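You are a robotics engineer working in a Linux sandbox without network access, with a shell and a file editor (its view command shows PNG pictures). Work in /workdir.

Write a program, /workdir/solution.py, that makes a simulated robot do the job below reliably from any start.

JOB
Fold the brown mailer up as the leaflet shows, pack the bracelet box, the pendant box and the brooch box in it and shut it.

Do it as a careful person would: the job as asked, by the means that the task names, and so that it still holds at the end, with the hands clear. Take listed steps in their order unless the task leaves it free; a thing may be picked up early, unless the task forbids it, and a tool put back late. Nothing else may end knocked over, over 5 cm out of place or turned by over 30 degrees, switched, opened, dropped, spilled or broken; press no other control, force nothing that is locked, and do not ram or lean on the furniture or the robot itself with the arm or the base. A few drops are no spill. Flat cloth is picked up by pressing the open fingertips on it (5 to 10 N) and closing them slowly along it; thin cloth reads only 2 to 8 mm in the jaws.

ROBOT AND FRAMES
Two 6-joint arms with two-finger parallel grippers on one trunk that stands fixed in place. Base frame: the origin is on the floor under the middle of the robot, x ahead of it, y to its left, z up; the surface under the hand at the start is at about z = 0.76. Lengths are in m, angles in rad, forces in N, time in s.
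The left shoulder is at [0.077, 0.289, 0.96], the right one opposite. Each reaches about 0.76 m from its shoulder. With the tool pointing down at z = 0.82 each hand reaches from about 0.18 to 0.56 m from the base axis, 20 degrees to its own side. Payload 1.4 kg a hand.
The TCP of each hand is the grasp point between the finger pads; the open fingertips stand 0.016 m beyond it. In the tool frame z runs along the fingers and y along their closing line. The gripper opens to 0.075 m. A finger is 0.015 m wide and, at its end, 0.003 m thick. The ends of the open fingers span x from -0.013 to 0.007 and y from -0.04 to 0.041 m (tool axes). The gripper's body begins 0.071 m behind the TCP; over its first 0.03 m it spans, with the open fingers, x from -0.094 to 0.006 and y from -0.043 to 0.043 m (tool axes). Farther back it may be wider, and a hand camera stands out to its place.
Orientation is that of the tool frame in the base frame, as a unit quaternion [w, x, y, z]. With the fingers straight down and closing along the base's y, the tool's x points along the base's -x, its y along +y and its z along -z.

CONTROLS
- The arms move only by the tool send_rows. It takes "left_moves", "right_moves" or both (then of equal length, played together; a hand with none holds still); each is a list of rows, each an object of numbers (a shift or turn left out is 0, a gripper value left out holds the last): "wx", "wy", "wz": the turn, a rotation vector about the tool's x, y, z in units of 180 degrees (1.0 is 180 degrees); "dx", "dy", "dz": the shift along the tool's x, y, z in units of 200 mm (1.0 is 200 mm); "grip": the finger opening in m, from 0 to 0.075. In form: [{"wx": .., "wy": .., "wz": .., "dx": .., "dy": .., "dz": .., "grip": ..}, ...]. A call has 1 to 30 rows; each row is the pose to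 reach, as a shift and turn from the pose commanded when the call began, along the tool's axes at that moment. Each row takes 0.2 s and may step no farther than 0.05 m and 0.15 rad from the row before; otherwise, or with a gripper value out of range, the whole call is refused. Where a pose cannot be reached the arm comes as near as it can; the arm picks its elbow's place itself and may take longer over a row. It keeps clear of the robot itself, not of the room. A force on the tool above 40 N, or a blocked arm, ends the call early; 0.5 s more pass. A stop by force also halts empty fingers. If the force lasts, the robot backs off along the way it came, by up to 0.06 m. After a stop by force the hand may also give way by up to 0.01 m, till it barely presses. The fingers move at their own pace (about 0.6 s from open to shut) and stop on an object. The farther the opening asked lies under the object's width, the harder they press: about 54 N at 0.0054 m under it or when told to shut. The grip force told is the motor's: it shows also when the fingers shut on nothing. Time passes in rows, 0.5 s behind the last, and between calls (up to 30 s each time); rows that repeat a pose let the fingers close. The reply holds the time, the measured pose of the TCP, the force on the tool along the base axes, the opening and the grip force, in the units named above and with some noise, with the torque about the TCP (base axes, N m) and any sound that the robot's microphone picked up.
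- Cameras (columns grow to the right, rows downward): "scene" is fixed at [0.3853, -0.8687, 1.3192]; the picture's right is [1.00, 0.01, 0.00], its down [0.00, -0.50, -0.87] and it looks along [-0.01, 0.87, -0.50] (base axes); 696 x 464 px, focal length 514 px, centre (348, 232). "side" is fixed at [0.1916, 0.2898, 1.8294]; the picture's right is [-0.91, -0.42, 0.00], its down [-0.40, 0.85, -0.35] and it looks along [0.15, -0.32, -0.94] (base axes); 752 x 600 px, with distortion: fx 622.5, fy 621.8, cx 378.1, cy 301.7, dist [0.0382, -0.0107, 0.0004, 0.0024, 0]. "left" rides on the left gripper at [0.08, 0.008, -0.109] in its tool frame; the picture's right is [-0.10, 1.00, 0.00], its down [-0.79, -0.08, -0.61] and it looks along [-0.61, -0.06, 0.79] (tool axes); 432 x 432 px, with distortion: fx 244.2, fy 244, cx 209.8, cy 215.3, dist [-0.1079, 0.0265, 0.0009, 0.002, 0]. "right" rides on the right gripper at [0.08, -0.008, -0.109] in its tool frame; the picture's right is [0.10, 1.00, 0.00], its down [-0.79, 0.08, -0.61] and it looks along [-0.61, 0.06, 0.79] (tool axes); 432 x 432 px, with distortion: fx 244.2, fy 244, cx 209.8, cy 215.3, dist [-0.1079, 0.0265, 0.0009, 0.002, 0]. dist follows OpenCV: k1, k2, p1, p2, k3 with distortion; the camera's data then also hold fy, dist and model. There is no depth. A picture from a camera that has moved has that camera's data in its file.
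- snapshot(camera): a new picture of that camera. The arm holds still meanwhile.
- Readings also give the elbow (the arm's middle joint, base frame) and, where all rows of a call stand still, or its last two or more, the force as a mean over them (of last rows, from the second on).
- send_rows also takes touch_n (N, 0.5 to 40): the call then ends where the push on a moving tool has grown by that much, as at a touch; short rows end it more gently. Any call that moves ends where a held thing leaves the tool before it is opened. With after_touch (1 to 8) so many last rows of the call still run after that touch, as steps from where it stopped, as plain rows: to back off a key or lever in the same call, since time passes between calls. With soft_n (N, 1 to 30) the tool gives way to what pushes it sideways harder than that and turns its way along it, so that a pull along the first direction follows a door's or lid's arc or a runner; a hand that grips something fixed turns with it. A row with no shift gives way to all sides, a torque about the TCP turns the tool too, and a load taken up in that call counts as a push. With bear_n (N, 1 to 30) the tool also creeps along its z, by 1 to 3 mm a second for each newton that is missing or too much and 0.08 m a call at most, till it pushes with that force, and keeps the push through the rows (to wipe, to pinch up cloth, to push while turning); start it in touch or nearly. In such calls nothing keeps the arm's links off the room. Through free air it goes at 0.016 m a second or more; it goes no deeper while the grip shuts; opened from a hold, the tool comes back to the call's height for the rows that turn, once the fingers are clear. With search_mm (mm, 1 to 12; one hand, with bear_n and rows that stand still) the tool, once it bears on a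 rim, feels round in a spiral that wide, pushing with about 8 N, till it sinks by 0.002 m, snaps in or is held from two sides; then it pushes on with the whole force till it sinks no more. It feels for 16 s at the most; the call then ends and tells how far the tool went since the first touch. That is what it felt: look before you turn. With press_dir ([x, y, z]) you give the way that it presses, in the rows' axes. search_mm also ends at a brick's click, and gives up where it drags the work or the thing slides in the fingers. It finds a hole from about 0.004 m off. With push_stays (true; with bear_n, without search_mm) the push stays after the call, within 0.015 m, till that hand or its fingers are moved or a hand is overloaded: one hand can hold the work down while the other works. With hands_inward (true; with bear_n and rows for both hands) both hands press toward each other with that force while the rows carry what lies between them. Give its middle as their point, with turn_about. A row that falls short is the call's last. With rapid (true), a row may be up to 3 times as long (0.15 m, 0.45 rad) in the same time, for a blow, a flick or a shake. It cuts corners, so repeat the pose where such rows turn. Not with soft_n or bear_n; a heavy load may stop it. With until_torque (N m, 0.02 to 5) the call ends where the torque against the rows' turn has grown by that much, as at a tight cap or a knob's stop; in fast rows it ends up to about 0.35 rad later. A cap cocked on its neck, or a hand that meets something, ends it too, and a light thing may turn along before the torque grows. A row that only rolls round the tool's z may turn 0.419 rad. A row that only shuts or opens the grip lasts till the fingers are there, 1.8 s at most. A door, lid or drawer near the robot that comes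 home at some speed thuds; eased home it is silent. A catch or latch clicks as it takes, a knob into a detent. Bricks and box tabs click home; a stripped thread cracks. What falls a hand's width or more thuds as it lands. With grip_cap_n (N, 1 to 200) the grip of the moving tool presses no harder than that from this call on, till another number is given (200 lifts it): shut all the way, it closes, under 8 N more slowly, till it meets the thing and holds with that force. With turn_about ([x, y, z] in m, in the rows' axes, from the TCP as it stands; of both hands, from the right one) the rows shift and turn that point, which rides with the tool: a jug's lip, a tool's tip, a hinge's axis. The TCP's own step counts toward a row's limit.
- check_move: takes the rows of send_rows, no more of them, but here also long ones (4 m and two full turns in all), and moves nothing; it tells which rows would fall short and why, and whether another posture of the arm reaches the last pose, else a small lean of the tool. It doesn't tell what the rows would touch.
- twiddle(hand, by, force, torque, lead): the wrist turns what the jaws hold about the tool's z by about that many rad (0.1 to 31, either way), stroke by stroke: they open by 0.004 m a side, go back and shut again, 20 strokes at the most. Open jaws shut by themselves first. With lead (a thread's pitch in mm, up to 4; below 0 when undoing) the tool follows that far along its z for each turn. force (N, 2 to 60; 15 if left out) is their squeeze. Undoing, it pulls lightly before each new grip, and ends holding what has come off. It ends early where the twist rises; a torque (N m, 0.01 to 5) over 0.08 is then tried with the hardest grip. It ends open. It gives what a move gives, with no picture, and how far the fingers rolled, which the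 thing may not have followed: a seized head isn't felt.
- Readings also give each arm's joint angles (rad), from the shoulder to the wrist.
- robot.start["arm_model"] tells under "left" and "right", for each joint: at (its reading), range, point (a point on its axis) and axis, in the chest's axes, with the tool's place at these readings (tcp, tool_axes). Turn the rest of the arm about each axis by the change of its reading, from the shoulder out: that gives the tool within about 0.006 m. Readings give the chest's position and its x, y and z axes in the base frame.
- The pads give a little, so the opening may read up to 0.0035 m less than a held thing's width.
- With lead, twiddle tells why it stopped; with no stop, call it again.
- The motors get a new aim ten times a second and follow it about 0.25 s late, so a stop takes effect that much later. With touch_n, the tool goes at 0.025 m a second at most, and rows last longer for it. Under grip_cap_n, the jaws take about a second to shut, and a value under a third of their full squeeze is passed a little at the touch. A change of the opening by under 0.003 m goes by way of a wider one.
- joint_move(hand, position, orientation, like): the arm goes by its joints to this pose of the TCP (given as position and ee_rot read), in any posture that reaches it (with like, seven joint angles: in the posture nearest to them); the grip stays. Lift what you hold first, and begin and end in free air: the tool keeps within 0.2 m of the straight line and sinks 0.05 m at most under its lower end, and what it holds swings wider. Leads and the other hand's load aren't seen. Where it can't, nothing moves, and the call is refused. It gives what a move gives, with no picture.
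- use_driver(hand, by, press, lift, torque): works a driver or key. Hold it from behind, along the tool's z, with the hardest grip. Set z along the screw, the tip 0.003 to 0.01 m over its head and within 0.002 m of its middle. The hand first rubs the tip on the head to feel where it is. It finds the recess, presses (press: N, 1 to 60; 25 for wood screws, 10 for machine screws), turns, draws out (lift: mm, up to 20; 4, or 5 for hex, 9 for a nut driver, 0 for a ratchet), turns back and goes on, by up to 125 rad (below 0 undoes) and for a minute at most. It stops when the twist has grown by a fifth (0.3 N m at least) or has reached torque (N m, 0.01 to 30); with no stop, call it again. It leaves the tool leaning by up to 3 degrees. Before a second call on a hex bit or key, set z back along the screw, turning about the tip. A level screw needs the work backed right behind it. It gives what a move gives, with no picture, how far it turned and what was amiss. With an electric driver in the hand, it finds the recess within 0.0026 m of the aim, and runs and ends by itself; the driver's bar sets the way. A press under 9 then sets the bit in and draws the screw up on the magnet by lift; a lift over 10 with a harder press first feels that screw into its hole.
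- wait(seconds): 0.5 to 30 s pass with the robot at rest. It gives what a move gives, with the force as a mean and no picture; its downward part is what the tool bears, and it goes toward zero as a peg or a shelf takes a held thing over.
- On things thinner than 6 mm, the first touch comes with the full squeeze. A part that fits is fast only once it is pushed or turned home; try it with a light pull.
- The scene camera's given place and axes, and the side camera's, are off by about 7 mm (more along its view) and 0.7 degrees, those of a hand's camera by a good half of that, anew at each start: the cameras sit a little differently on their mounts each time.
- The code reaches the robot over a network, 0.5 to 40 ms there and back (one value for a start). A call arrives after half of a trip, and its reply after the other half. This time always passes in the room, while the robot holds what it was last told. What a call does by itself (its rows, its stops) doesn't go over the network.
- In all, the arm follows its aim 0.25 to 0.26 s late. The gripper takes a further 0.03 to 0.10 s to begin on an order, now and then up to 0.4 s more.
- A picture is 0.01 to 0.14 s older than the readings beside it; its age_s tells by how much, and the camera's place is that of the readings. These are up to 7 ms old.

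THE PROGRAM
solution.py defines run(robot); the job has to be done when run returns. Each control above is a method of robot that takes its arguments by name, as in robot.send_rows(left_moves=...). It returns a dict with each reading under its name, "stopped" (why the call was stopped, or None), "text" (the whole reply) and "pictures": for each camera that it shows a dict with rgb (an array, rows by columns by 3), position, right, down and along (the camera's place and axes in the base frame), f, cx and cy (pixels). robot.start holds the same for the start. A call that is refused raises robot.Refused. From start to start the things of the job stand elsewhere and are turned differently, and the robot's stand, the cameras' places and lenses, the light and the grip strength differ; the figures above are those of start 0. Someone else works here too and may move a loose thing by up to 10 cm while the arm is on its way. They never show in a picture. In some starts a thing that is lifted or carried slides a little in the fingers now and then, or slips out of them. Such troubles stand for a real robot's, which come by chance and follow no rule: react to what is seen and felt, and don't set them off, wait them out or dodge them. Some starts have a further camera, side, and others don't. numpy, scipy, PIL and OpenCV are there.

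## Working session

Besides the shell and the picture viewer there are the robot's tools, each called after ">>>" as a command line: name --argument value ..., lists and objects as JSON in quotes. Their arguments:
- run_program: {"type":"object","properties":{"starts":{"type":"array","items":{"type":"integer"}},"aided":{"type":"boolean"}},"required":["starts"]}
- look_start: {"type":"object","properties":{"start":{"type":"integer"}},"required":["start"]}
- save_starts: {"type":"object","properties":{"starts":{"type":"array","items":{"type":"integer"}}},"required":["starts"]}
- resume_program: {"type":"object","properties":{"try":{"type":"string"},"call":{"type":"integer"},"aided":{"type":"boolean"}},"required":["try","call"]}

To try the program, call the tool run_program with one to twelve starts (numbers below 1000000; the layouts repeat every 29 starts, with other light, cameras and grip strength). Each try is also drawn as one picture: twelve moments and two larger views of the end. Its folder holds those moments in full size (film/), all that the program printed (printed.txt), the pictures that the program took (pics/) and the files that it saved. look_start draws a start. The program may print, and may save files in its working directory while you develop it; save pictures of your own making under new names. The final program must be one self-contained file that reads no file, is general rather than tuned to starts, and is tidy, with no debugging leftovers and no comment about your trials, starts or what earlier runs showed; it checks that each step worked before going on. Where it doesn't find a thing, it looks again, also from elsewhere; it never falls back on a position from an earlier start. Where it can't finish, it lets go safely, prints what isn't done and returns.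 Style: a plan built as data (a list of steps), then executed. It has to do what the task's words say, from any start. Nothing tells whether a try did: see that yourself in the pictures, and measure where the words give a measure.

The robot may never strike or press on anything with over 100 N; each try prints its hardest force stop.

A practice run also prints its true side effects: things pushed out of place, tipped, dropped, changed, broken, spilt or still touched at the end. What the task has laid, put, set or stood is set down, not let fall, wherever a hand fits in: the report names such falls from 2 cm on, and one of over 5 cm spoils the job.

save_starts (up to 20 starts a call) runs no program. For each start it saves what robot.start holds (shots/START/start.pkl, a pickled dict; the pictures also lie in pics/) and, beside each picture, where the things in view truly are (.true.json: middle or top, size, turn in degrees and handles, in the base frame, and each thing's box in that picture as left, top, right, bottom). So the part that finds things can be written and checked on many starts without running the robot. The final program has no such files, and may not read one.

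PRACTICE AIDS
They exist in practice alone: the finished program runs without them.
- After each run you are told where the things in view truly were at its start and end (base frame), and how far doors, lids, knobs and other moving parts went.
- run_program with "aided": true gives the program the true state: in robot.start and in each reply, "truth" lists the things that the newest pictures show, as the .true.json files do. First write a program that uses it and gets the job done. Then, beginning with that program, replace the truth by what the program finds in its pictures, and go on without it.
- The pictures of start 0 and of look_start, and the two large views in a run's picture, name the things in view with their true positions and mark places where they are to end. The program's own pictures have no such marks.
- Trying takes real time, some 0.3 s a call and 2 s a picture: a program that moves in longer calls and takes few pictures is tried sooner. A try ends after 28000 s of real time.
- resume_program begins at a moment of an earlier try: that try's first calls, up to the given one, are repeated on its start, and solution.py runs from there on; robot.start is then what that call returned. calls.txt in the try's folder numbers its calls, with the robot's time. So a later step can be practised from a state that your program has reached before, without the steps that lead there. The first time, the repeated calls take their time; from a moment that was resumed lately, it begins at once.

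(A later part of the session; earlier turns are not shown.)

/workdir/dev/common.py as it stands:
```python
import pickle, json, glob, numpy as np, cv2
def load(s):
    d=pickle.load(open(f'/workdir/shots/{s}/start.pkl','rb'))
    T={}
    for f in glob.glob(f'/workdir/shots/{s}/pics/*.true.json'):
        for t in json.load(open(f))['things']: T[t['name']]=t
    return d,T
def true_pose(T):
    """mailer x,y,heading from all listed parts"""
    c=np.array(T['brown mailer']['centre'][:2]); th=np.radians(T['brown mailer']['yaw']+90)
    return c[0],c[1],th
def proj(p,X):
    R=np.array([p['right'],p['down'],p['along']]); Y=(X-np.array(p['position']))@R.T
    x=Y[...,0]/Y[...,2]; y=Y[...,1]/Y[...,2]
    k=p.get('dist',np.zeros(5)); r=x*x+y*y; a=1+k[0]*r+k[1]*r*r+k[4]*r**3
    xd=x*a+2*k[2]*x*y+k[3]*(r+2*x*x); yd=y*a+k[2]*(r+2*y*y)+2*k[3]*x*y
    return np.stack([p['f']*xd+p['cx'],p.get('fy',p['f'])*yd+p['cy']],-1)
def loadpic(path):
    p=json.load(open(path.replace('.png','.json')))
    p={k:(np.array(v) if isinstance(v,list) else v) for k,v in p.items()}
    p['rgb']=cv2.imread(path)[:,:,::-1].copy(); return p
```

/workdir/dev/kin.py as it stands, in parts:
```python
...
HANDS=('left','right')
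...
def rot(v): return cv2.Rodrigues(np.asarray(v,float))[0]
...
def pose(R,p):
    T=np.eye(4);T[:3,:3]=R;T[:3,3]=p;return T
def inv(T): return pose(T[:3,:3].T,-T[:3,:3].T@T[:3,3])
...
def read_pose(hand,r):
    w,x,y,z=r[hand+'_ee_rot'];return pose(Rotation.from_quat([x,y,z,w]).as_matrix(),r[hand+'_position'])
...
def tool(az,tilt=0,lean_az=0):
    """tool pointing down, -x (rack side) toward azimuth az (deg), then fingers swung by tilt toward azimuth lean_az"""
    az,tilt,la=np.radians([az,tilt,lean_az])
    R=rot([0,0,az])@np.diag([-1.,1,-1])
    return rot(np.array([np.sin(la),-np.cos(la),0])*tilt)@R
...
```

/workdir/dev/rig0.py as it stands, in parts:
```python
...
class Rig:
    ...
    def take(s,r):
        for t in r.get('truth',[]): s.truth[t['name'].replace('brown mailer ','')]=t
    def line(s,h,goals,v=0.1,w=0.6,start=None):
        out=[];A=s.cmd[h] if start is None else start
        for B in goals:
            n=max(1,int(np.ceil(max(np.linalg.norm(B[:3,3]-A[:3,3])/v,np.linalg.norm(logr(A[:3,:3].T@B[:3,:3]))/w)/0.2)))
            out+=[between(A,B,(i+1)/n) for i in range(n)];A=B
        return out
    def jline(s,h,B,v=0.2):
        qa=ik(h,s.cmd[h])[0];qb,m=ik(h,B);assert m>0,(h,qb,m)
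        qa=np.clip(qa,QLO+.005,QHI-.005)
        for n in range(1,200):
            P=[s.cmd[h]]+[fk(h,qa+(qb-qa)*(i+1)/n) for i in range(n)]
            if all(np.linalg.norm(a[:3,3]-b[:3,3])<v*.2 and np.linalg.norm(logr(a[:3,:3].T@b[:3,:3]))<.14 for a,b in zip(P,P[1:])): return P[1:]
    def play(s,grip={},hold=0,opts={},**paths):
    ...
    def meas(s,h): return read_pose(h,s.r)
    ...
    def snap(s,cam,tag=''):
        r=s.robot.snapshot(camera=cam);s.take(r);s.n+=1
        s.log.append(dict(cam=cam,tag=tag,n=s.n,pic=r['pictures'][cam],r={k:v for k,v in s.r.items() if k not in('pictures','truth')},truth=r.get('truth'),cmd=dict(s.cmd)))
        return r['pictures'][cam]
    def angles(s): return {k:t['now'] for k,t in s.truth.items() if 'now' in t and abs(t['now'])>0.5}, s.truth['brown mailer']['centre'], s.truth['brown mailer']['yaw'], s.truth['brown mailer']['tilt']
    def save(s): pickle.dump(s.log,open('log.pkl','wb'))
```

>>> run_program --starts '[3,10,5]' --aided true

```text
start 3: the program ran to its end; ended at 138 s after 116 calls; force stops 0; side effects: none; picture: runs/005_start3/film.png
truly, at the start (base frame, m): brown mailer middle [0.369, 0.126, 0.761], turned -90.0 degrees; bracelet box middle [0.253, -0.237, 0.769], turned 164.0 degrees; brown mailer inside top [0.373, 0.126, 0.763], turned -90.0 degrees; pendant box middle [0.504, -0.268, 0.769], turned 0.0 degrees; brooch box middle [0.415, -0.192, 0.769], turned 176.0 degrees; brown mailer front wall middle [0.267, 0.127, 0.761], turned to 0.0 degrees (shut 90.0, open 0.0); brown mailer right front ear middle [0.268, -0.009, 0.761], turned to -0.0 degrees (shut 90.0, open 0.0); brown mailer right outer wall middle [0.368, -0.018, 0.761], turned to 0.0 degrees (shut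 90.0, open 0.0); brown mailer right wall top middle [0.368, -0.057, 0.761], turned to 0.0 degrees (shut 90.0, open 0.0); brown mailer left front ear middle [0.268, 0.262, 0.761], turned to -0.0 degrees (shut 90.0, open 0.0); brown mailer right inner wall middle [0.368, -0.095, 0.761], turned to 0.0 degrees (shut 90.0, open 0.0); brown mailer back wall middle [0.471, 0.126, 0.761], turned to -0.0 degrees (shut 90.0, open 0.0); brown mailer right back ear middle [0.469, -0.009, 0.761], turned to 0.0 degrees (shut 90.0, open 0.0); brown mailer left outer wall middle [0.369, 0.27, 0.761], turned to 0.0 degrees (shut 90.0, open 0.0); brown mailer left wall top middle [0.369, 0.309, 0.761], turned to 0.0 degrees (shut 90.0, open 0.0); brown mailer left back ear middle [0.47, 0.261, 0.761], turned to 0.0 degrees (shut 90.0, open 0.0)
truly, at the end (base frame, m): brown mailer middle [0.369, 0.126, 0.761], turned -90.0 degrees; bracelet box middle [0.253, -0.237, 0.769], turned 164.0 degrees; brown mailer inside top [0.373, 0.126, 0.763], turned -90.0 degrees; pendant box middle [0.504, -0.268, 0.769], turned 0.0 degrees; brooch box middle [0.415, -0.192, 0.769], turned 176.0 degrees; glue gun trigger middle [0.451, -0.494, 0.813], turned to -0.0 degrees (shut 0.0, open 20.0); brown mailer left inner wall middle [0.369, 0.347, 0.761], turned to 0.0 degrees (shut 90.0, open 0.0); glue gun middle [0.433, -0.475, 0.816], turned 98.0 degrees; glue gun power key middle [0.462, -0.522, 0.826], slid to -0.0 (shut 0.0, open 0.002); brown mailer left wall top middle [0.369, 0.309, 0.761], turned to 0.0 degrees (shut 90.0, open 0.0); brown mailer left front ear middle [0.268, 0.262, 0.761], turned to -0.0 degrees (shut 90.0, open 0.0); loaded glue stick middle [0.494, -0.512, 0.808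], slid to 0.0 (shut 0.0, open 0.03); glue drip tray middle [0.467, -0.503, 0.78], turned -138.0 degrees; brown mailer left outer wall middle [0.369, 0.27, 0.761], turned to 0.0 degrees (shut 90.0, open 0.0); brown mailer right inner wall middle [0.368, -0.095, 0.761], turned to 0.0 degrees (shut 90.0, open 0.0); brown mailer left back ear middle [0.47, 0.261, 0.761], turned to 0.0 degrees (shut 90.0, open 0.0)
truly, parts that move: brown mailer front wall turns from 90 (shut) to 0 (open) degrees: 0 at the start, 0 to 0 on the way, 0 at the end; brown mailer right front ear turns from 90 (shut) to 0 (open) degrees: -0 at the start, -0 to -0 on the way, -0 at the end; brown mailer right outer wall turns from 90 (shut) to 0 (open) degrees: 0 at the start, 0 to 0 on the way, 0 at the end; brown mailer right wall top turns from 90 (shut) to 0 (open) degrees: 0 at the start, 0 to 0 on the way, 0 at the end; brown mailer left front ear turns from 90 (shut) to 0 (open) degrees: -0 at the start, -0 to -0 on the way, -0 at the end; brown mailer right inner wall turns from 90 (shut) to 0 (open) degrees: 0 at the start, 0 to 0 on the way, 0 at the end; brown mailer back wall turns from 90 (shut) to 0 (open) degrees: -0 at the start, -0 to -0 on the way, -0 at the end; brown mailer right back ear turns from 90 (shut) to 0 (open) degrees: 0 at the start, 0 to 0 on the way, 0 at the end
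] F [1.1, 0.0, 0.5] op 0.0745
61 cal right p [0.3704 0.137  0.9242] lag [-0.3 -0.2 -1.1] dq [-1 -1  6 -4  4 -2] F [0.0, 1.2, 0.4] op 0.0749
64 cal right p [0.4249 0.0469 0.8832] lag [-0.2 -1.2 -1.2] dq [ 0 -4 12 -6 -6  4] F [0.4, 0.8, 0.2] op 0.0749
66 cal right p [0.3756 0.1165 0.957 ] lag [-1.5  0.8 -2.4] dq [ 4  5 -1  2 -2 -3] F [0.2, 0.2, 0.4] op 0.0402
69 cal right p [ 0.483  -0.0135  0.9344] lag [-0.6 -0.5  1.2] dq [  1 -11  13 -10  -5  -2] F [-1.0, -0.2, -0.2] op 0.0
71 cal right p [0.3439 0.0265 0.8927] lag [-0.2 -0.7  0.4] dq [-1 -3  4 -1  1  0] F [-0.2, 1.1, -0.6] op 0.0749
74 cal right p [ 0.3379 -0.0147  0.8643] lag [ 0.1  0.3 -0.5] dq [ 2  2 -2  2 -5 -2] F [0.1, 1.4, -0.6] op 0.0749
76 cal right p [0.3899 0.1434 0.8532] lag [-0.3  0.5  0.7] dq [-1 -4  6 -8  6 -4] F [-0.6, -1.0, 0.0] op 0.0749
79 cal right p [ 0.4198 -0.018   0.9216] lag [ 0.9 -0.8 -0. ] dq [-2  0 -1  0 -1  1] F [-0.1, 0.2, -0.1] op 0.0402
81 cal right p [ 0.3944 -0.0202  0.8828] lag [ 0.8  0.9 -0.8] dq [-1  5 -4 -1  6 -6] F [1.1, 1.0, 0.2] op 0.0
84 cal right p [0.3512 0.0103 0.9442] lag [ 0.5 -0.3 -0.1] dq [-2  1 -1  0  0  3] F [-0.3, -0.2, -1.0] op 0.0749
86 cal right p [0.3299 0.0908 0.8671] lag [0.1 0.8 1.7] dq [  0   3 -13   8   5  -6] F [-0.1, 0.3, -0.6] op 0.0749
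89 cal right p [0.3607 0.1045 0.9219] lag [-1.2 -0.4 -0.7] dq [ 0  2 -1  5  3 -3] F [-0.7, 1.4, 0.8] op 0.0749
91 cal right p [0.452  0.0076 0.9522] lag [ 0.  -0.2 -0.7] dq [-1  1  2 -1  2 -1] F [-1.2, 0.1, -0.6] op 0.0402
94 cal right p [0.3731 0.0173 0.8612] lag [-0.5  0.   0.5] dq [ 0 -7  9 -8  4 -6] F [0.6, -0.4, 1.3] op 0.0
96 cal right p [0.374  0.0941 0.9381] lag [ 0.1 -0.7 -0.8] dq [-1  1  1  1  0 -1] F [0.0, 0.8, 0.3] op 0.0745
99 cal right p [0.3731 0.1221 0.8691] lag [-0.7  0.   0.7] dq [ 1 -1 -2  5 -2  4] F [0.7, -0.3, -0.1] op 0.0745
101 cal right p [0.3242 0.0157 0.9324] lag [0.9 0.4 0.9] dq [  0   6 -13   8  -3   3] F [-0.8, -1.2, -1.2] op 0.0745
104 cal right p [0.3632 0.0293 0.9035] lag [-0.3 -0.4 -0.9] dq [ 0 -1  5 -3  1 -3] F [-0.1, 1.7, -1.2] op 0.0398
106 cal right p [ 0.3266 -0.0112  0.876 ] lag [-0.3 -0.9 -0.9] dq [ 0  5 -4  7 -3  0] F [0.3, 0.4, -0.5] op 0.0
109 cal right p [0.3936 0.1368 0.8527] lag [0.2 0.9 0.9] dq [ 0 -4  5 -6  2 -2] F [-1.8, -1.4, -0.9] op 0.0749
111 cal right p [0.3154 0.0097 0.9507] lag [-1.1 -0.2 -0.9] dq [-1  1  2  1  5 -5] F [1.2, 0.1, -0.1] op 0.0749
114 cal right p [0.3274 0.0166 0.9175] lag [-0.7 -0.8 -1. ] dq [-1 -4 10 -7  1  5] F [1.1, 0.8, -0.2] op 0.0749

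start 10: the program ran to its end; ended at 140 s after 116 calls; force stops 0; side effects: none; picture: runs/005_start10/film.png
truly, at the start (base frame, m): brown mailer middle [0.388, 0.163, 0.761], turned -64.0 degrees; bracelet box middle [0.306, -0.15, 0.769], turned 144.0 degrees; brown mailer inside top [0.392, 0.165, 0.763], turned -64.0 degrees; pendant box middle [0.476, -0.173, 0.769], turned -97.0 degrees; brooch box middle [0.612, -0.091, 0.769], turned 83.0 degrees; brown mailer front wall middle [0.296, 0.119, 0.761], turned to 0.0 degrees (shut 90.0, open 0.0); brown mailer left front ear middle [0.239, 0.241, 0.761], turned to -0.0 degrees (shut 90.0, open 0.0); brown mailer right front ear middle [0.355, -0.002, 0.761], turned to -0.0 degrees (shut 90.0, open 0.0); brown mailer left outer wall middle [0.326, 0.293, 0.761], turned to 0.0 degrees (shut 90.0, open 0.0); brown mailer right outer wall middle [0.45, 0.033, 0.761], turned to 0.0 degrees (shut 90.0, open 0.0); brown mailer back wall middle [0.48, 0.207, 0.761], turned to -0.0 degrees (shut 90.0, open 0.0); brown mailer left wall top middle [0.309, 0.328, 0.761], turned to 0.0 degrees (shut 90.0, open 0.0); brown mailer right wall top middle [0.467, -0.002, 0.761], turned to 0.0 degrees (shut 90.0, open 0.0); brown mailer right inner wall middle [0.484, -0.036, 0.761], turned to 0.0 degrees (shut 90.0, open 0.0); brown mailer left back ear middle [0.421, 0.328, 0.761], turned to 0.0 degrees (shut 90.0, open 0.0); brown mailer left inner wall middle [0.293, 0.363, 0.761], turned to 0.0 degrees (shut 90.0, open 0.0)
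truly, at the end (base frame, m): brown mailer middle [0.388, 0.163, 0.761], turned -64.0 degrees; bracelet box middle [0.306, -0.15, 0.769], turned 144.0 degrees; brown mailer inside top [0.392, 0.165, 0.763], turned -64.0 degrees; pendant box middle [0.476, -0.173, 0.769], turned -97.0 degrees; brooch box middle [0.612, -0.091, 0.769], turned 83.0 degrees; brown mailer left inner wall middle [0.293, 0.363, 0.761], turned to 0.0 degrees (shut 90.0, open 0.0); brown mailer left wall top middle [0.309, 0.328, 0.761], turned to 0.0 degrees (shut 90.0, open 0.0); glue gun trigger middle [0.501, -0.394, 0.813], turned to -0.0 degrees (shut 0.0, open 20.0); glue gun power key middle [0.512, -0.422, 0.826], slid to -0.0 (shut 0.0, open 0.002); glue gun middle [0.483, -0.375, 0.816], turned 98.0 degrees; brown mailer left outer wall middle [0.326, 0.293, 0.761], turned to 0.0 degrees (shut 90.0, open 0.0); brown mailer left back ear middle [0.421, 0.328, 0.761], turned to 0.0 degrees (shut 90.0, open 0.0); brown mailer left front ear middle [0.239, 0.241, 0.761], turned to -0.0 degrees (shut 90.0, open 0.0); earbud case lid middle [0.385, -0.579, 0.788], turned to -0.0 degrees (shut 0.0, open 105.0); glue drip tray middle [0.517, -0.403, 0.78], turned -138.0 degrees; loaded glue stick middle [0.544, -0.412, 0.808], slid to 0.0 (shut 0.0, open 0.03)
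truly, parts that move: brown mailer front wall turns from 90 (shut) to 0 (open) degrees: 0 at the start, 0 to 0 on the way, 0 at the end; brown mailer left front ear turns from 90 (shut) to 0 (open) degrees: -0 at the start, -0 to -0 on the way, -0 at the end; brown mailer right front ear turns from 90 (shut) to 0 (open) degrees: -0 at the start, -0 to -0 on the way, -0 at the end; brown mailer left outer wall turns from 90 (shut) to 0 (open) degrees: 0 at the start, 0 to 0 on the way, 0 at the end; brown mailer right outer wall turns from 90 (shut) to 0 (open) degrees: 0 at the start, 0 to 0 on the way, 0 at the end; brown mailer back wall turns from 90 (shut) to 0 (open) degrees: -0 at the start, -0 to -0 on the way, -0 at the end; brown mailer left wall top turns from 90 (shut) to 0 (open) degrees: 0 at the start, 0 to 0 on the way, 0 at the end; brown mailer right wall top turns from 90 (shut) to 0 (open) degrees: 0 at the start, 0 to 0 on the way, 0 at the end
dq [ 1 -8 13 -5  5  5] F [-0.2, -0.7, -0.8] op 0.0749
61 cal right p [0.4467 0.0422 0.866 ] lag [-0.8  1.7  2.1] dq [ 5 -3 -5  5 -4  1] F [-1.2, -0.3, -0.2] op 0.0749
64 cal right p [0.3496 0.0721 0.9124] lag [-0.6  0.3 -1.8] dq [ 1  3  1 -2  2  1] F [0.9, 0.7, 0.4] op 0.0749
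66 cal right p [0.5024 0.0224 0.933 ] lag [-0.2 -1.6 -0.2] dq [-2 -7 13 -5 -1  0] F [0.6, 0.5, -0.1] op 0.04
69 cal right p [0.3623 0.0639 0.8918] lag [-0.8 -0.3 -0.5] dq [ 0 -6 13 -7  1  1] F [1.1, 1.0, -0.5] op 0.0
71 cal right p [0.3563 0.0226 0.8635] lag [-0.5  0.6 -1.3] dq [ 4  3 -2  2 -7  1] F [0.1, 0.0, 1.0] op 0.0749
74 cal right p [0.4069 0.1825 0.8543] lag [-2.3  2.6  1.8] dq [ 6  1 -9  8  0  4] F [-0.9, -0.9, -0.1] op 0.0749
76 cal right p [0.4132 0.0157 0.8836] lag [ 0.6 -0.2  0. ] dq [ -2   5 -10   9   2   2] F [-0.6, -0.5, 0.5] op 0.0749
79 cal right p [0.3699 0.0465 0.9431] lag [ 0.2 -1.1 -1.2] dq [-1 -2  8 -5 -4  2] F [-1.1, -0.9, -1.0] op 0.04
81 cal right p [0.3804 0.1407 0.9216] lag [-0.5 -1.2 -1. ] dq [-2 -6 15 -8  3 -4] F [0.6, 1.2, -0.2] op 0.0
84 cal right p [0.3929 0.0546 0.8605] lag [ 0.3  0.3 -0.2] dq [ -1   8 -13   9   1   4] F [1.0, 0.4, 0.1] op 0.0749
86 cal right p [0.3928 0.1316 0.9381] lag [-0.1 -0.2 -0.8] dq [  0   9 -17  17  -1  -7] F [1.3, 1.1, -0.3] op 0.0749
89 cal right p [0.3927 0.1593 0.8693] lag [-0.1  0.2  0.9] dq [ 0  0 -4  5  2  2] F [0.7, 0.9, -1.0] op 0.0749
91 cal right p [0.3452 0.0263 0.8768] lag [-0.7 -0.4 -0.1] dq [ 1 -4  7 -4 -1  1] F [0.2, -0.5, 0.0] op 0.04
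94 cal right p [0.3348 0.0466 0.9505] lag [-0.7 -0.3 -1.1] dq [-1 -1  7 -4  3  1] F [1.1, 0.9, 0.0] op 0.0
96 cal right p [0.3472 0.0538 0.9183] lag [ 0.1 -0.6 -0.2] dq [-3 -1  2  0  6  1] F [0.8, 0.5, 0.3] op 0.0749
99 cal right p [0.3602 0.0351 0.9133] lag [-0.3 -0.3 -0.5] dq [ 1  0  1  0 -2 -3] F [1.0, 0.8, 0.4] op 0.0749
101 cal right p [0.3128 0.0973 0.8863] lag [ 0.7 -0.3  0.9] dq [-4 -1 -4  3  6 -1] F [-0.4, -1.9, -0.7] op 0.0749
104 cal right p [0.3463 0.0812 0.8882] lag [-0.2  0.7  0.9] dq [-1  2 -8  4  6  1] F [-0.6, -0.9, -0.8] op 0.04
106 cal right p [0.3697 0.1123 0.8645] lag [-1.  -0.7 -1.1] dq [ 0 -2  7 -1  4 -8] F [1.8, 2.2, 0.3] op 0.0
109 cal right p [0.3184 0.0332 0.8861] lag [ 0.1 -1.7 -0.1] dq [-2 -2  2  4  0 -7] F [1.2, 0.8, -0.5] op 0.0749
111 cal right p [0.3865 0.0329 0.9304] lag [-0.1  0.1 -0.1] dq [ 0  4 -6  5 -1 -4] F [0.4, 1.1, 1.4] op 0.0749
114 cal right p [ 0.3373 -0.0016  0.9424] lag [-0.7 -0.3 -1. ] dq [0 1 2 0 0 8] F [-1.1, 0.1, 0.6] op 0.0749

start 5: the program ran to its end; ended at 143 s after 116 calls; force stops 0; side effects: none; picture: runs/005_start5/film.png
truly, at the start (base frame, m): brown mailer middle [0.383, 0.129, 0.761], turned -98.0 degrees; bracelet box middle [0.332, -0.202, 0.769], turned 156.0 degrees; brown mailer inside top [0.387, 0.128, 0.763], turned -98.0 degrees; pendant box middle [0.534, -0.173, 0.769], turned -10.0 degrees; brooch box middle [0.64, -0.115, 0.769], turned -15.0 degrees; brown mailer right front ear middle [0.264, 0.009, 0.761], turned to -0.0 degrees (shut 90.0, open 0.0); brown mailer front wall middle [0.282, 0.143, 0.761], turned to 0.0 degrees (shut 90.0, open 0.0); brown mailer right outer wall middle [0.363, -0.014, 0.761], turned to 0.0 degrees (shut 90.0, open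 0.0); brown mailer right wall top middle [0.357, -0.052, 0.761], turned to 0.0 degrees (shut 90.0, open 0.0); brown mailer right inner wall middle [0.352, -0.09, 0.761], turned to 0.0 degrees (shut 90.0, open 0.0); brown mailer left front ear middle [0.302, 0.277, 0.761], turned to -0.0 degrees (shut 90.0, open 0.0); brown mailer right back ear middle [0.464, -0.019, 0.761], turned to 0.0 degrees (shut 90.0, open 0.0); brown mailer back wall middle [0.484, 0.115, 0.761], turned to -0.0 degrees (shut 90.0, open 0.0); brown mailer left outer wall middle [0.403, 0.272, 0.761], turned to 0.0 degrees (shut 90.0, open 0.0); brown mailer left wall top middle [0.408, 0.31, 0.761], turned to 0.0 degrees (shut 90.0, open 0.0); brown mailer left back ear middle [0.501, 0.249, 0.761], turned to 0.0 degrees (shut 90.0, open 0.0)
truly, at the end (base frame, m): brown mailer middle [0.383, 0.129, 0.761], turned -98.0 degrees; bracelet box middle [0.332, -0.202, 0.769], turned 156.0 degrees; brown mailer inside top [0.387, 0.128, 0.763], turned -98.0 degrees; pendant box middle [0.534, -0.173, 0.769], turned -10.0 degrees; brooch box middle [0.64, -0.115, 0.769], turned -15.0 degrees; glue gun trigger middle [0.501, -0.444, 0.813], turned to -0.0 degrees (shut 0.0, open 20.0); glue gun power key middle [0.512, -0.472, 0.826], slid to -0.0 (shut 0.0, open 0.002); brown mailer left front ear middle [0.302, 0.277, 0.761], turned to -0.0 degrees (shut 90.0, open 0.0); glue gun middle [0.483, -0.425, 0.816], turned 98.0 degrees; brown mailer left inner wall middle [0.413, 0.348, 0.761], turned to 0.0 degrees (shut 90.0, open 0.0); brown mailer left wall top middle [0.408, 0.31, 0.761], turned to 0.0 degrees (shut 90.0, open 0.0); glue drip tray middle [0.517, -0.453, 0.78], turned -138.0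 degrees; loaded glue stick middle [0.544, -0.462, 0.808], slid to 0.0 (shut 0.0, open 0.03); brown mailer left outer wall middle [0.403, 0.272, 0.761], turned to 0.0 degrees (shut 90.0, open 0.0); earbud case lid middle [0.385, -0.629, 0.788], turned to -0.0 degrees (shut 0.0, open 105.0); phone middle [0.368, -0.623, 0.765], turned -144.0 degrees
truly, parts that move: brown mailer right front ear turns from 90 (shut) to 0 (open) degrees: -0 at the start, -0 to -0 on the way, -0 at the end; brown mailer front wall turns from 90 (shut) to 0 (open) degrees: 0 at the start, 0 to 0 on the way, 0 at the end; brown mailer right outer wall turns from 90 (shut) to 0 (open) degrees: 0 at the start, 0 to 0 on the way, 0 at the end; brown mailer right wall top turns from 90 (shut) to 0 (open) degrees: 0 at the start, 0 to 0 on the way, 0 at the end; brown mailer right inner wall turns from 90 (shut) to 0 (open) degrees: 0 at the start, 0 to 0 on the way, 0 at the end; brown mailer left front ear turns from 90 (shut) to 0 (open) degrees: -0 at the start, -0 to -0 on the way, -0 at the end; brown mailer right back ear turns from 90 (shut) to 0 (open) degrees: 0 at the start, 0 to 0 on the way, 0 at the end; brown mailer back wall turns from 90 (shut) to 0 (open) degrees: -0 at the start, -0 to -0 on the way, -0 at the end
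] F [0.8, -0.1, -1.0] op 0.075
61 cal right p [0.3843 0.1375 0.9245] lag [-0.4 -2.7 -0.8] dq [ -3 -13  26 -13   2  -8] F [-1.2, -0.7, -0.6] op 0.075
64 cal right p [0.4388 0.0491 0.8836] lag [-0.3 -2.  -0.8] dq [-2 -8 16 -7 -2 -1] F [0.0, 0.0, 0.0] op 0.075
66 cal right p [0.3916 0.1177 0.9576] lag [ 0.5 -1.  -1.8] dq [ -4  -4  14 -10   7  -6] F [-0.5, 0.1, 0.7] op 0.04
69 cal right p [ 0.4993 -0.0105  0.9315] lag [ 1.7 -0.5 -1.7] dq [ 0  5 -5 -2 -8  1] F [0.7, 0.3, 0.4] op 0.0
71 cal right p [0.3606 0.0298 0.891 ] lag [ 2.5 -0.4 -1.3] dq [-5  8 -9  0  1 -6] F [0.1, 1.0, -0.7] op 0.075
74 cal right p [ 0.3527 -0.0115  0.8652] lag [0.9 0.5 0.4] dq [ 1  2 -7  8 -3 -1] F [0.0, -0.4, 0.6] op 0.075
76 cal right p [0.4028 0.1475 0.8527] lag [-1.4  1.6  0.2] dq [ 4 -3  7 -9  0 -1] F [-0.7, -1.0, -1.1] op 0.075
79 cal right p [ 0.4073 -0.0182  0.8812] lag [-0.3 -0.1 -2.4] dq [ 2  3  4 -5 -7  2] F [0.5, 0.1, -1.0] op 0.04
81 cal right p [0.3642 0.0131 0.9448] lag [-0.5 -0.5  0.5] dq [ 1 -7  8 -5 -4  2] F [0.5, -0.6, -0.4] op 0.0
84 cal right p [0.3754 0.1074 0.924 ] lag [-0.5 -0.5  1.4] dq [ 0 -1 -6  8 -2 -5] F [1.3, 1.2, 0.7] op 0.075
86 cal right p [0.4649 0.0111 0.9516] lag [-1.1  0.3 -1.3] dq [ 2 -1  6 -2 -1  1] F [-0.6, -0.8, 0.0] op 0.075
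89 cal right p [0.3869 0.021  0.8619] lag [-0.7  0.7  1.2] dq [ 1 -6  5 -4  4 -3] F [0.0, -0.4, -0.4] op 0.075
91 cal right p [0.3877 0.095  0.9383] lag [-0.2 -2.8 -0.6] dq [ -3  -1  -1  11  -1 -11] F [0.0, 0.4, -0.3] op 0.04
94 cal right p [0.3865 0.1244 0.8696] lag [-1.3 -0.7  1.2] dq [ 1 -6  4  3  0  6] F [-1.0, -0.3, 0.5] op 0.0
96 cal right p [0.3361 0.0212 0.9311] lag [-1.2  2.9 -0.4] dq [  8  13 -20  10  -5  11] F [-0.1, 0.3, -0.1] op 0.0748
99 cal right p [0.3774 0.0322 0.9061] lag [-0.1 -0.5  1.7] dq [-2 -2 -4  6  6 -5] F [-0.8, -1.5, -0.2] op 0.0748
101 cal right p [ 0.3409 -0.0074  0.8765] lag [ 0.  -0.1 -0.4] dq [ 1  3 -4  4 -5  4] F [1.2, 0.6, 0.4] op 0.0748
104 cal right p [0.3306 0.0132 0.9506] lag [ 0.1  0.3 -1. ] dq [ 0  5 -3  1  1 -5] F [0.8, 0.2, 0.1] op 0.0398
106 cal right p [0.342  0.0199 0.9177] lag [-0.1 -0.5 -0.8] dq [-1 -1  4 -2  2 -2] F [0.4, 0.3, 0.0] op 0.0
109 cal right p [0.355  0.0015 0.9139] lag [-0.5  0.1  0.1] dq [ 2 -3  3 -2 -4  1] F [-0.8, 0.1, -0.5] op 0.0748
111 cal right p [0.3067 0.0632 0.8851] lag [-0.4 -0.4 -0.3] dq [ 0 -3  6 -4  0  5] F [-0.5, 0.4, -0.4] op 0.0748
114 cal right p [0.3396 0.0447 0.8876] lag [-1.9 -1.8  0.3] dq [ -1 -10  16  -4   6   1] F [0.2, -0.3, -0.9] op 0.0748
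```

```bash
cd /workdir/dev && cat >> common.py <<'EOF'
def montage(ims,cols,path,labels=None,size=None):
    out=[]
    for i,a in enumerate(ims):
        a=np.ascontiguousarray(a)
        if size: a=cv2.resize(a,size,interpolation=cv2.INTER_AREA if size[0]<a.shape[1] else cv2.INTER_CUBIC)
        else: a=a.copy()
        if labels: cv2.putText(a,str(labels[i]),(4,16),0,0.55,(255,255,0),2)
        out.append(a)
    H=max(a.shape[0] for a in out);W=max(a.shape[1] for a in out)
    out=[np.pad(a,((0,H-a.shape[0]),(0,W-a.shape[1]),(0,0))) for a in out]
    while len(out)%cols: out.append(out[0]*0)
    cv2.imwrite('/workdir/tmp/'+path,np.vstack([np.hstack(out[i:i+cols]) for i in range(0,len(out),cols)])[:,:,::-1])
EOF
python3 -c "
from common import *; from kin import *
L=pickle.load(open('../runs/005_start5/log.pkl','rb'))
ims=[]
for e in L:
    if e['cam']=='scene' and e['n']>58:
        u,v=proj(e['pic'],(read_pose('right',e['r'])@[0,0,-.08,1])[:3]).astype(int)
        a=np.pad(e['pic']['rgb'],((150,150),(150,150),(0,0)))[v+40:v+260,u+40:u+260]
        ims.append((255*(a/255.)**.55).astype('u1'))
montage(ims[:6],3,'a.png',size=(600,600))
"
```

```text
(no output)
```

View /workdir/tmp/a.png

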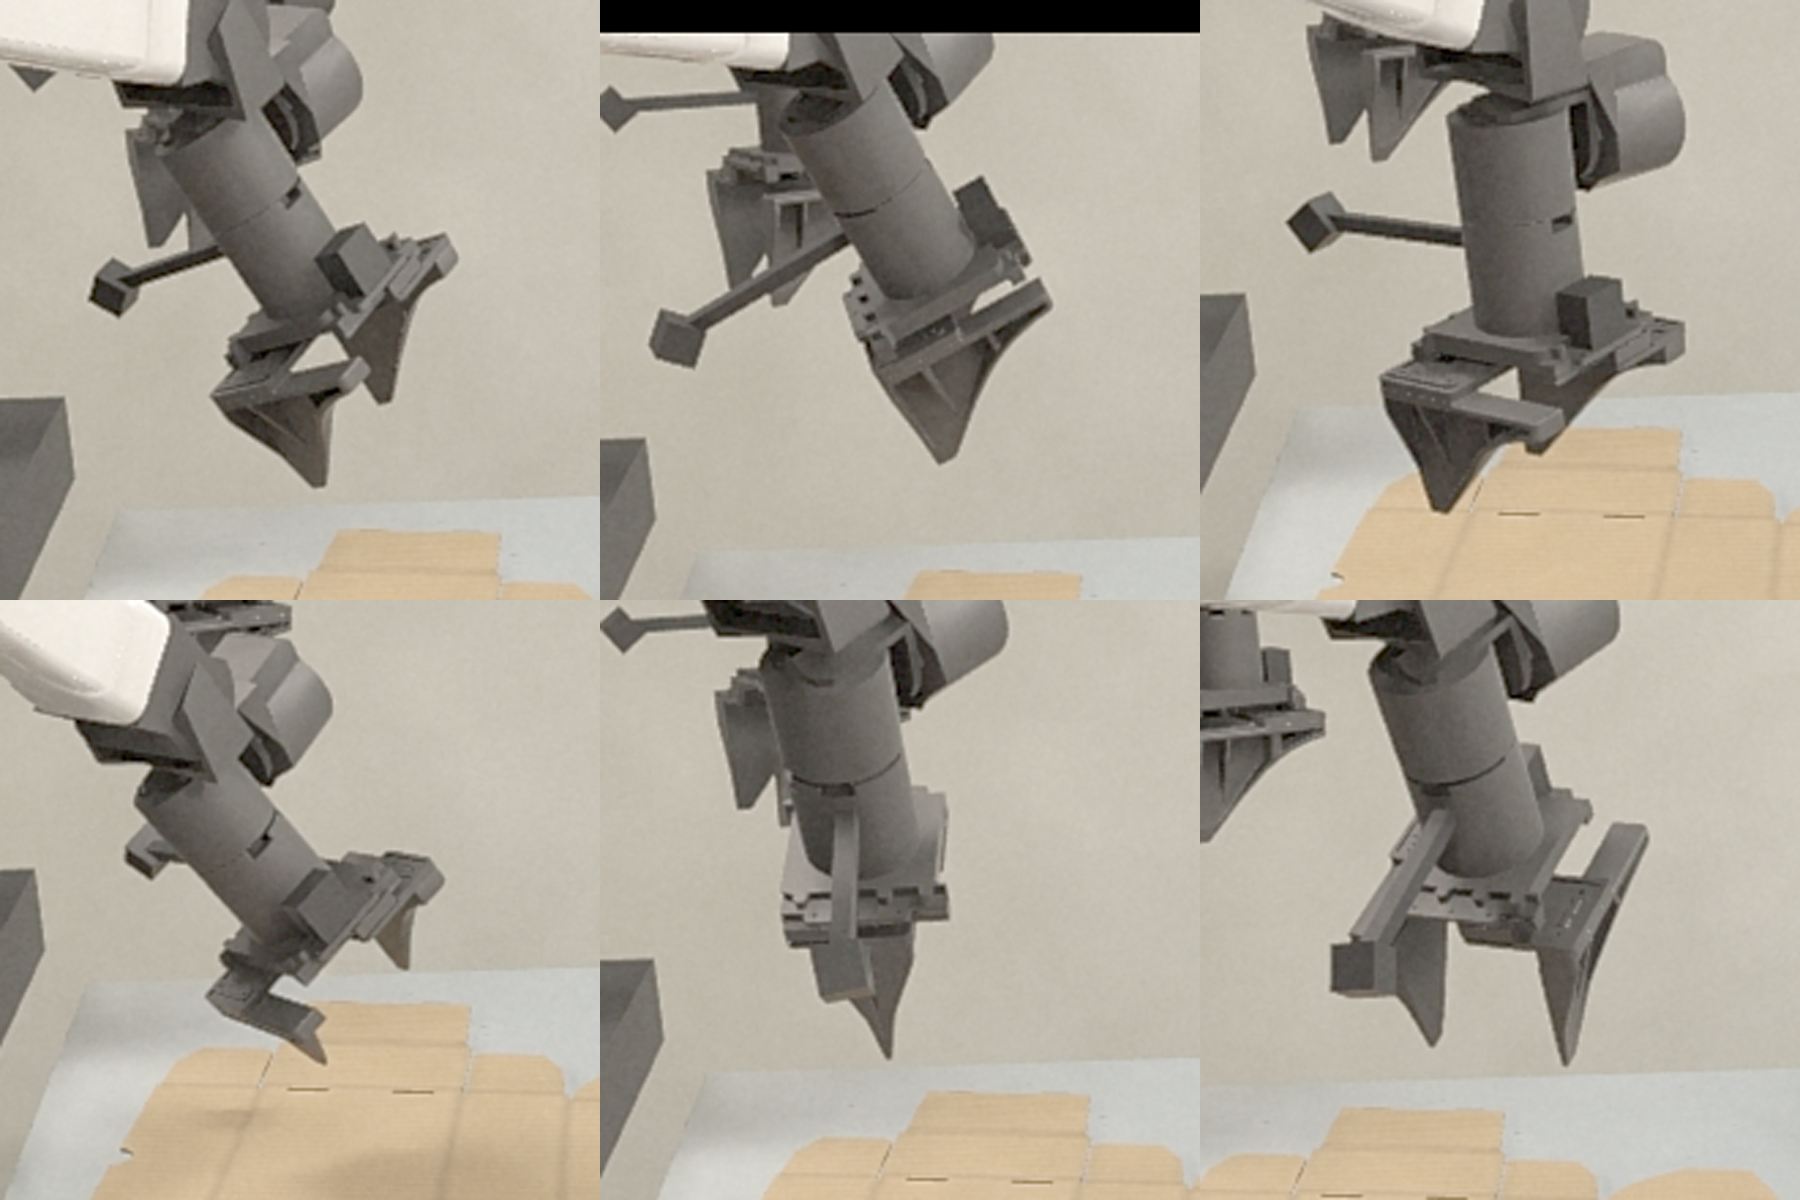

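```bash
cd /workdir/dev && python3 -c "
from common import *; from kin import *
ims=[]
for s in (3,5,10):
  L=pickle.load(open(f'../runs/005_start{s}/log.pkl','rb'))
  L=[e for e in L if e['cam'] in HANDS]
  ims+=[e['pic']['rgb'] for e in L[s%4::23]][:2]
montage(ims,3,'a.png',size=(640,640))
"
```

```text
(no output)
```

View /workdir/tmp/a.png

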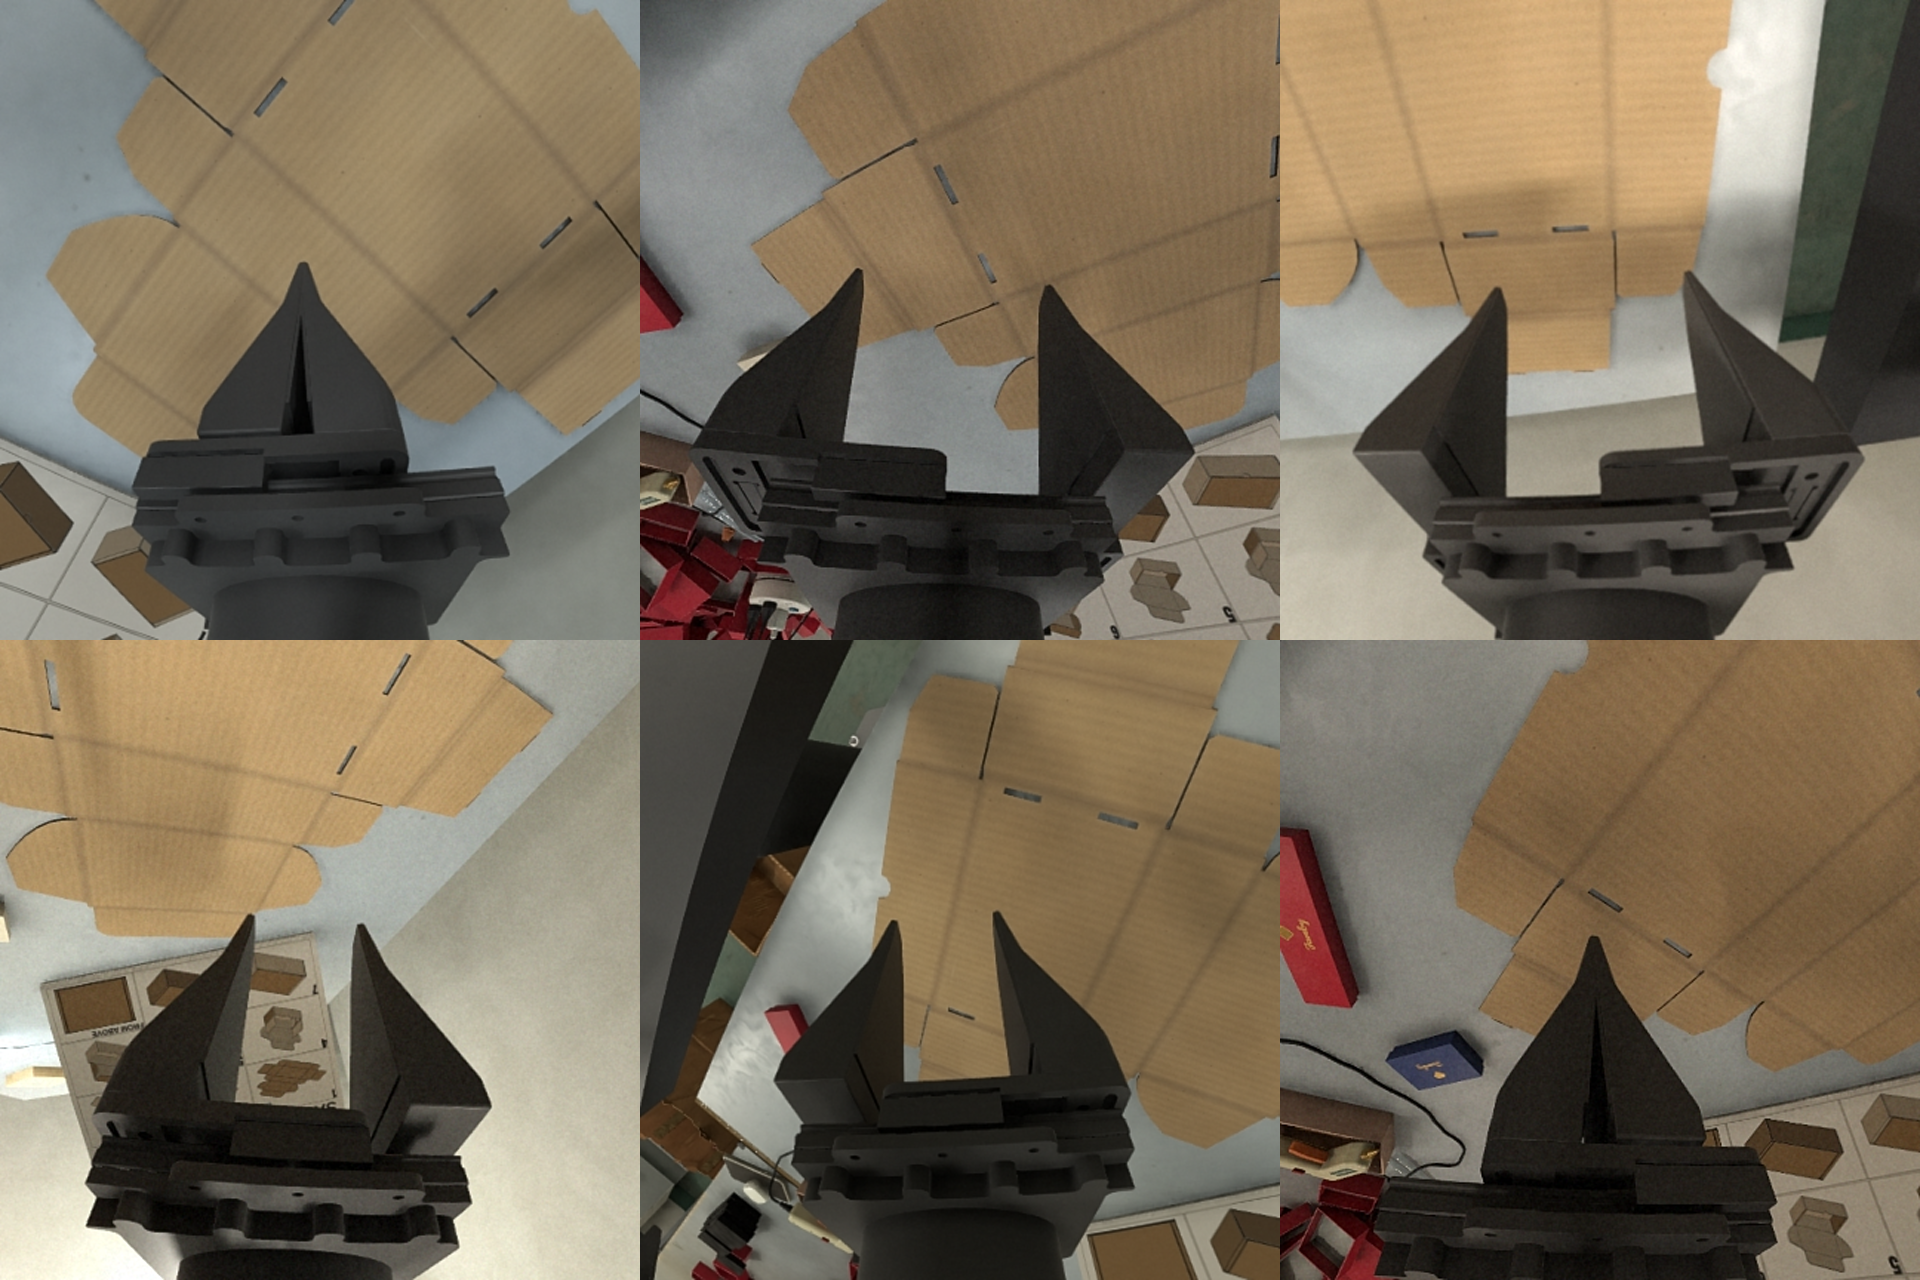

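```bash
cd /workdir/dev && cat >> rig0.py <<'EOF'
TIP=np.array([0,0,.016])
def quiet():
    import sys
    sys.stdout=open('out.txt','w',buffering=1)
class Exp(Rig):
    def frame(s):
        t=s.truth['brown mailer'];s.M=pose(rot([0,0,np.radians(t['yaw']+90)]),[*t['centre'][:2],.76]);s.dz={h:0 for h in HANDS}
    def at(s,h,p,az,tilt=0,la=0):
        R=tool(az,tilt,la);T=s.M@pose(R,np.array(p)/1000-R@TIP);T[2,3]+=s.dz[h];return T
    def tip(s,h): return np.round((inv(s.M)@s.meas(h)@[*TIP,1])[:3]*1000-[0,0,s.dz[h]*1000],1)
    def go(s,h,T): s.play(**{h:s.jline(h,T)})
    def mv(s,h,*T,v=0.06,hold=0,**k):
        s.play(**{h:s.line(h,T,v)},hold=hold,**k);s.take(s.r)
    def tell(s,tag,h):
        s.take(s.r)
        print(s.n,tag,h[0],'cmd',np.round((inv(s.M)@s.cmd[h]@[*TIP,1])[:3]*1000-[0,0,s.dz[h]*1000],1),'tip',s.tip(h),'F',s.r[h+'_force'],*s.angles())
EOF
cat > ../solution.py <<'EOF'
import sys; sys.path.insert(0,'/workdir/dev')
from rig0 import *
def run(robot):
    quiet();g=Exp(robot);g.frame();L,R=HANDS
    g.play(grip={L:0,R:0})
    oL=(0,30,-90)
    g.go(L,g.at(L,[30,60,80],*oL))
    for z in (20,12,8,4,0,-4,-8,-12,-16):
        g.mv(L,g.at(L,[30,60,z],*oL),hold=1);g.tell('press',L)
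    oR=(90,30,0)
    g.go(R,g.at(R,[-152,-70,80],*oR))
    for z in (20,12,8,4,2,0,-2,-4):
        g.mv(R,g.at(R,[-152,-70,z],*oR),hold=1);g.tell('down',R)
        if g.tip(R)[2]-z>3: break
    z0=g.tip(R)[2];g.dz[R]=z0/1000
    g.snap('right');g.snap('scene')
    for x in (-146,-142,-138,-134,-130):
        g.mv(R,g.at(R,[x,-70,-1],*oR),hold=1);g.tell('push',R)
    g.snap('right');g.snap('scene')
    def arc(a,r): return g.at(R,[-66.5-r*np.cos(np.radians(a)),-70,r*np.sin(np.radians(a))],*oR)
    for a,r in ((3,63),(6,63),(10,62),(15,58),(25,52)):
        g.mv(R,arc(a,r),hold=1,v=.02);g.tell('lift',R)
    g.snap('right');g.snap('scene')
    last=25
    for top in (45,70,90,110,130):
        g.mv(R,*[arc(a,50) for a in np.linspace(last,top,6)],hold=1);g.tell('fold',R)
        if top>80: g.snap('scene')
        last=max(10,top-70)
        g.mv(R,*[arc(a,50) for a in np.linspace(top,last,6)],hold=1);g.tell('back',R)
    g.r=robot.wait(seconds=10);g.tell('wait',R)
    g.snap('scene')
    g.save()
EOF
```

```text
(no output)
```

>>> run_program --starts '[5]' --aided true

```text
start 5: the program ran to its end; ended at 63 s after 44 calls; force stops 0; side effects: sample mailer is still touched; picture: runs/006_start5/film.png
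truly, at the start (base frame, m): brown mailer middle [0.383, 0.129, 0.761], turned -98.0 degrees; bracelet box middle [0.332, -0.202, 0.769], turned 156.0 degrees; brown mailer inside top [0.387, 0.128, 0.763], turned -98.0 degrees; pendant box middle [0.534, -0.173, 0.769], turned -10.0 degrees; brooch box middle [0.64, -0.115, 0.769], turned -15.0 degrees; brown mailer right front ear middle [0.264, 0.009, 0.761], turned to -0.0 degrees (shut 90.0, open 0.0); brown mailer front wall middle [0.282, 0.143, 0.761], turned to 0.0 degrees (shut 90.0, open 0.0); brown mailer right outer wall middle [0.363, -0.014, 0.761], turned to 0.0 degrees (shut 90.0, open 0.0); brown mailer right wall top middle [0.357, -0.052, 0.761], turned to 0.0 degrees (shut 90.0, open 0.0); brown mailer right inner wall middle [0.352, -0.09, 0.761], turned to 0.0 degrees (shut 90.0, open 0.0); brown mailer left front ear middle [0.302, 0.277, 0.761], turned to -0.0 degrees (shut 90.0, open 0.0); brown mailer right back ear middle [0.464, -0.019, 0.761], turned to 0.0 degrees (shut 90.0, open 0.0); brown mailer back wall middle [0.484, 0.115, 0.761], turned to -0.0 degrees (shut 90.0, open 0.0); brown mailer left outer wall middle [0.403, 0.272, 0.761], turned to 0.0 degrees (shut 90.0, open 0.0); brown mailer left wall top middle [0.408, 0.31, 0.761], turned to 0.0 degrees (shut 90.0, open 0.0); brown mailer left back ear middle [0.501, 0.249, 0.761], turned to 0.0 degrees (shut 90.0, open 0.0)
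truly, at the end (base frame, m): brown mailer middle [0.381, 0.123, 0.761], turned -98.0 degrees; bracelet box middle [0.332, -0.202, 0.769], turned 156.0 degrees; brown mailer inside top [0.385, 0.123, 0.763], turned -98.0 degrees; pendant box middle [0.534, -0.173, 0.769], turned -10.0 degrees; brooch box middle [0.64, -0.115, 0.769], turned -15.0 degrees; brown mailer left outer wall middle [0.401, 0.266, 0.762], turned to 0.0 degrees (shut 90.0, open 0.0); brown mailer left back ear middle [0.5, 0.243, 0.762], turned to 0.0 degrees (shut 90.0, open 0.0); brown mailer back wall middle [0.483, 0.11, 0.761], turned to 0.0 degrees (shut 90.0, open 0.0); brown mailer left wall top middle [0.406, 0.305, 0.762], turned to -0.0 degrees (shut 90.0, open 0.0); brown mailer left front ear middle [0.3, 0.271, 0.762], turned to 0.0 degrees (shut 90.0, open 0.0); brown mailer front wall middle [0.281, 0.137, 0.762], turned to 0.1 degrees (shut 90.0, open 0.0); brown mailer left inner wall middle [0.412, 0.343, 0.762], turned to -0.0 degrees (shut 90.0, open 0.0); brown mailer right front ear middle [0.263, 0.003, 0.762], turned to -0.0 degrees (shut 90.0, open 0.0); brown mailer left lid wing middle [0.6, 0.218, 0.762], turned to 0.0 degrees (shut 90.0, open 0.0); brown mailer lid middle [0.582, 0.096, 0.762], turned to -0.0 degrees (shut 90.0, open 0.0); brown mailer right outer wall middle [0.362, -0.019, 0.762], turned to 0.2 degrees (shut 90.0, open 0.0)
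truly, parts that move: brown mailer right front ear turns from 90 (shut) to 0 (open) degrees: -0 at the start, -0 to -0 on the way, -0 at the end; brown mailer front wall turns from 90 (shut) to 0 (open) degrees: 0 at the start, 0 to 0.1 on the way, 0.1 at the end; brown mailer right outer wall turns from 90 (shut) to 0 (open) degrees: 0 at the start, 0 to 0.3 on the way, 0.2 at the end; brown mailer right wall top turns from 90 (shut) to 0 (open) degrees: 0 at the start, 0 to 0 on the way, 0 at the end; brown mailer right inner wall turns from 90 (shut) to 0 (open) degrees: 0 at the start, 0 to 0 on the way, 0 at the end; brown mailer left front ear turns from 90 (shut) to 0 (open) degrees: -0 at the start, -0 to -0 on the way, 0 at the end; brown mailer right back ear turns from 90 (shut) to 0 (open) degrees: 0 at the start, 0 to 0.1 on the way, 0.1 at the end; brown mailer back wall turns from 90 (shut) to 0 (open) degrees: -0 at the start, -0 to -0 on the way, 0 at the end
```

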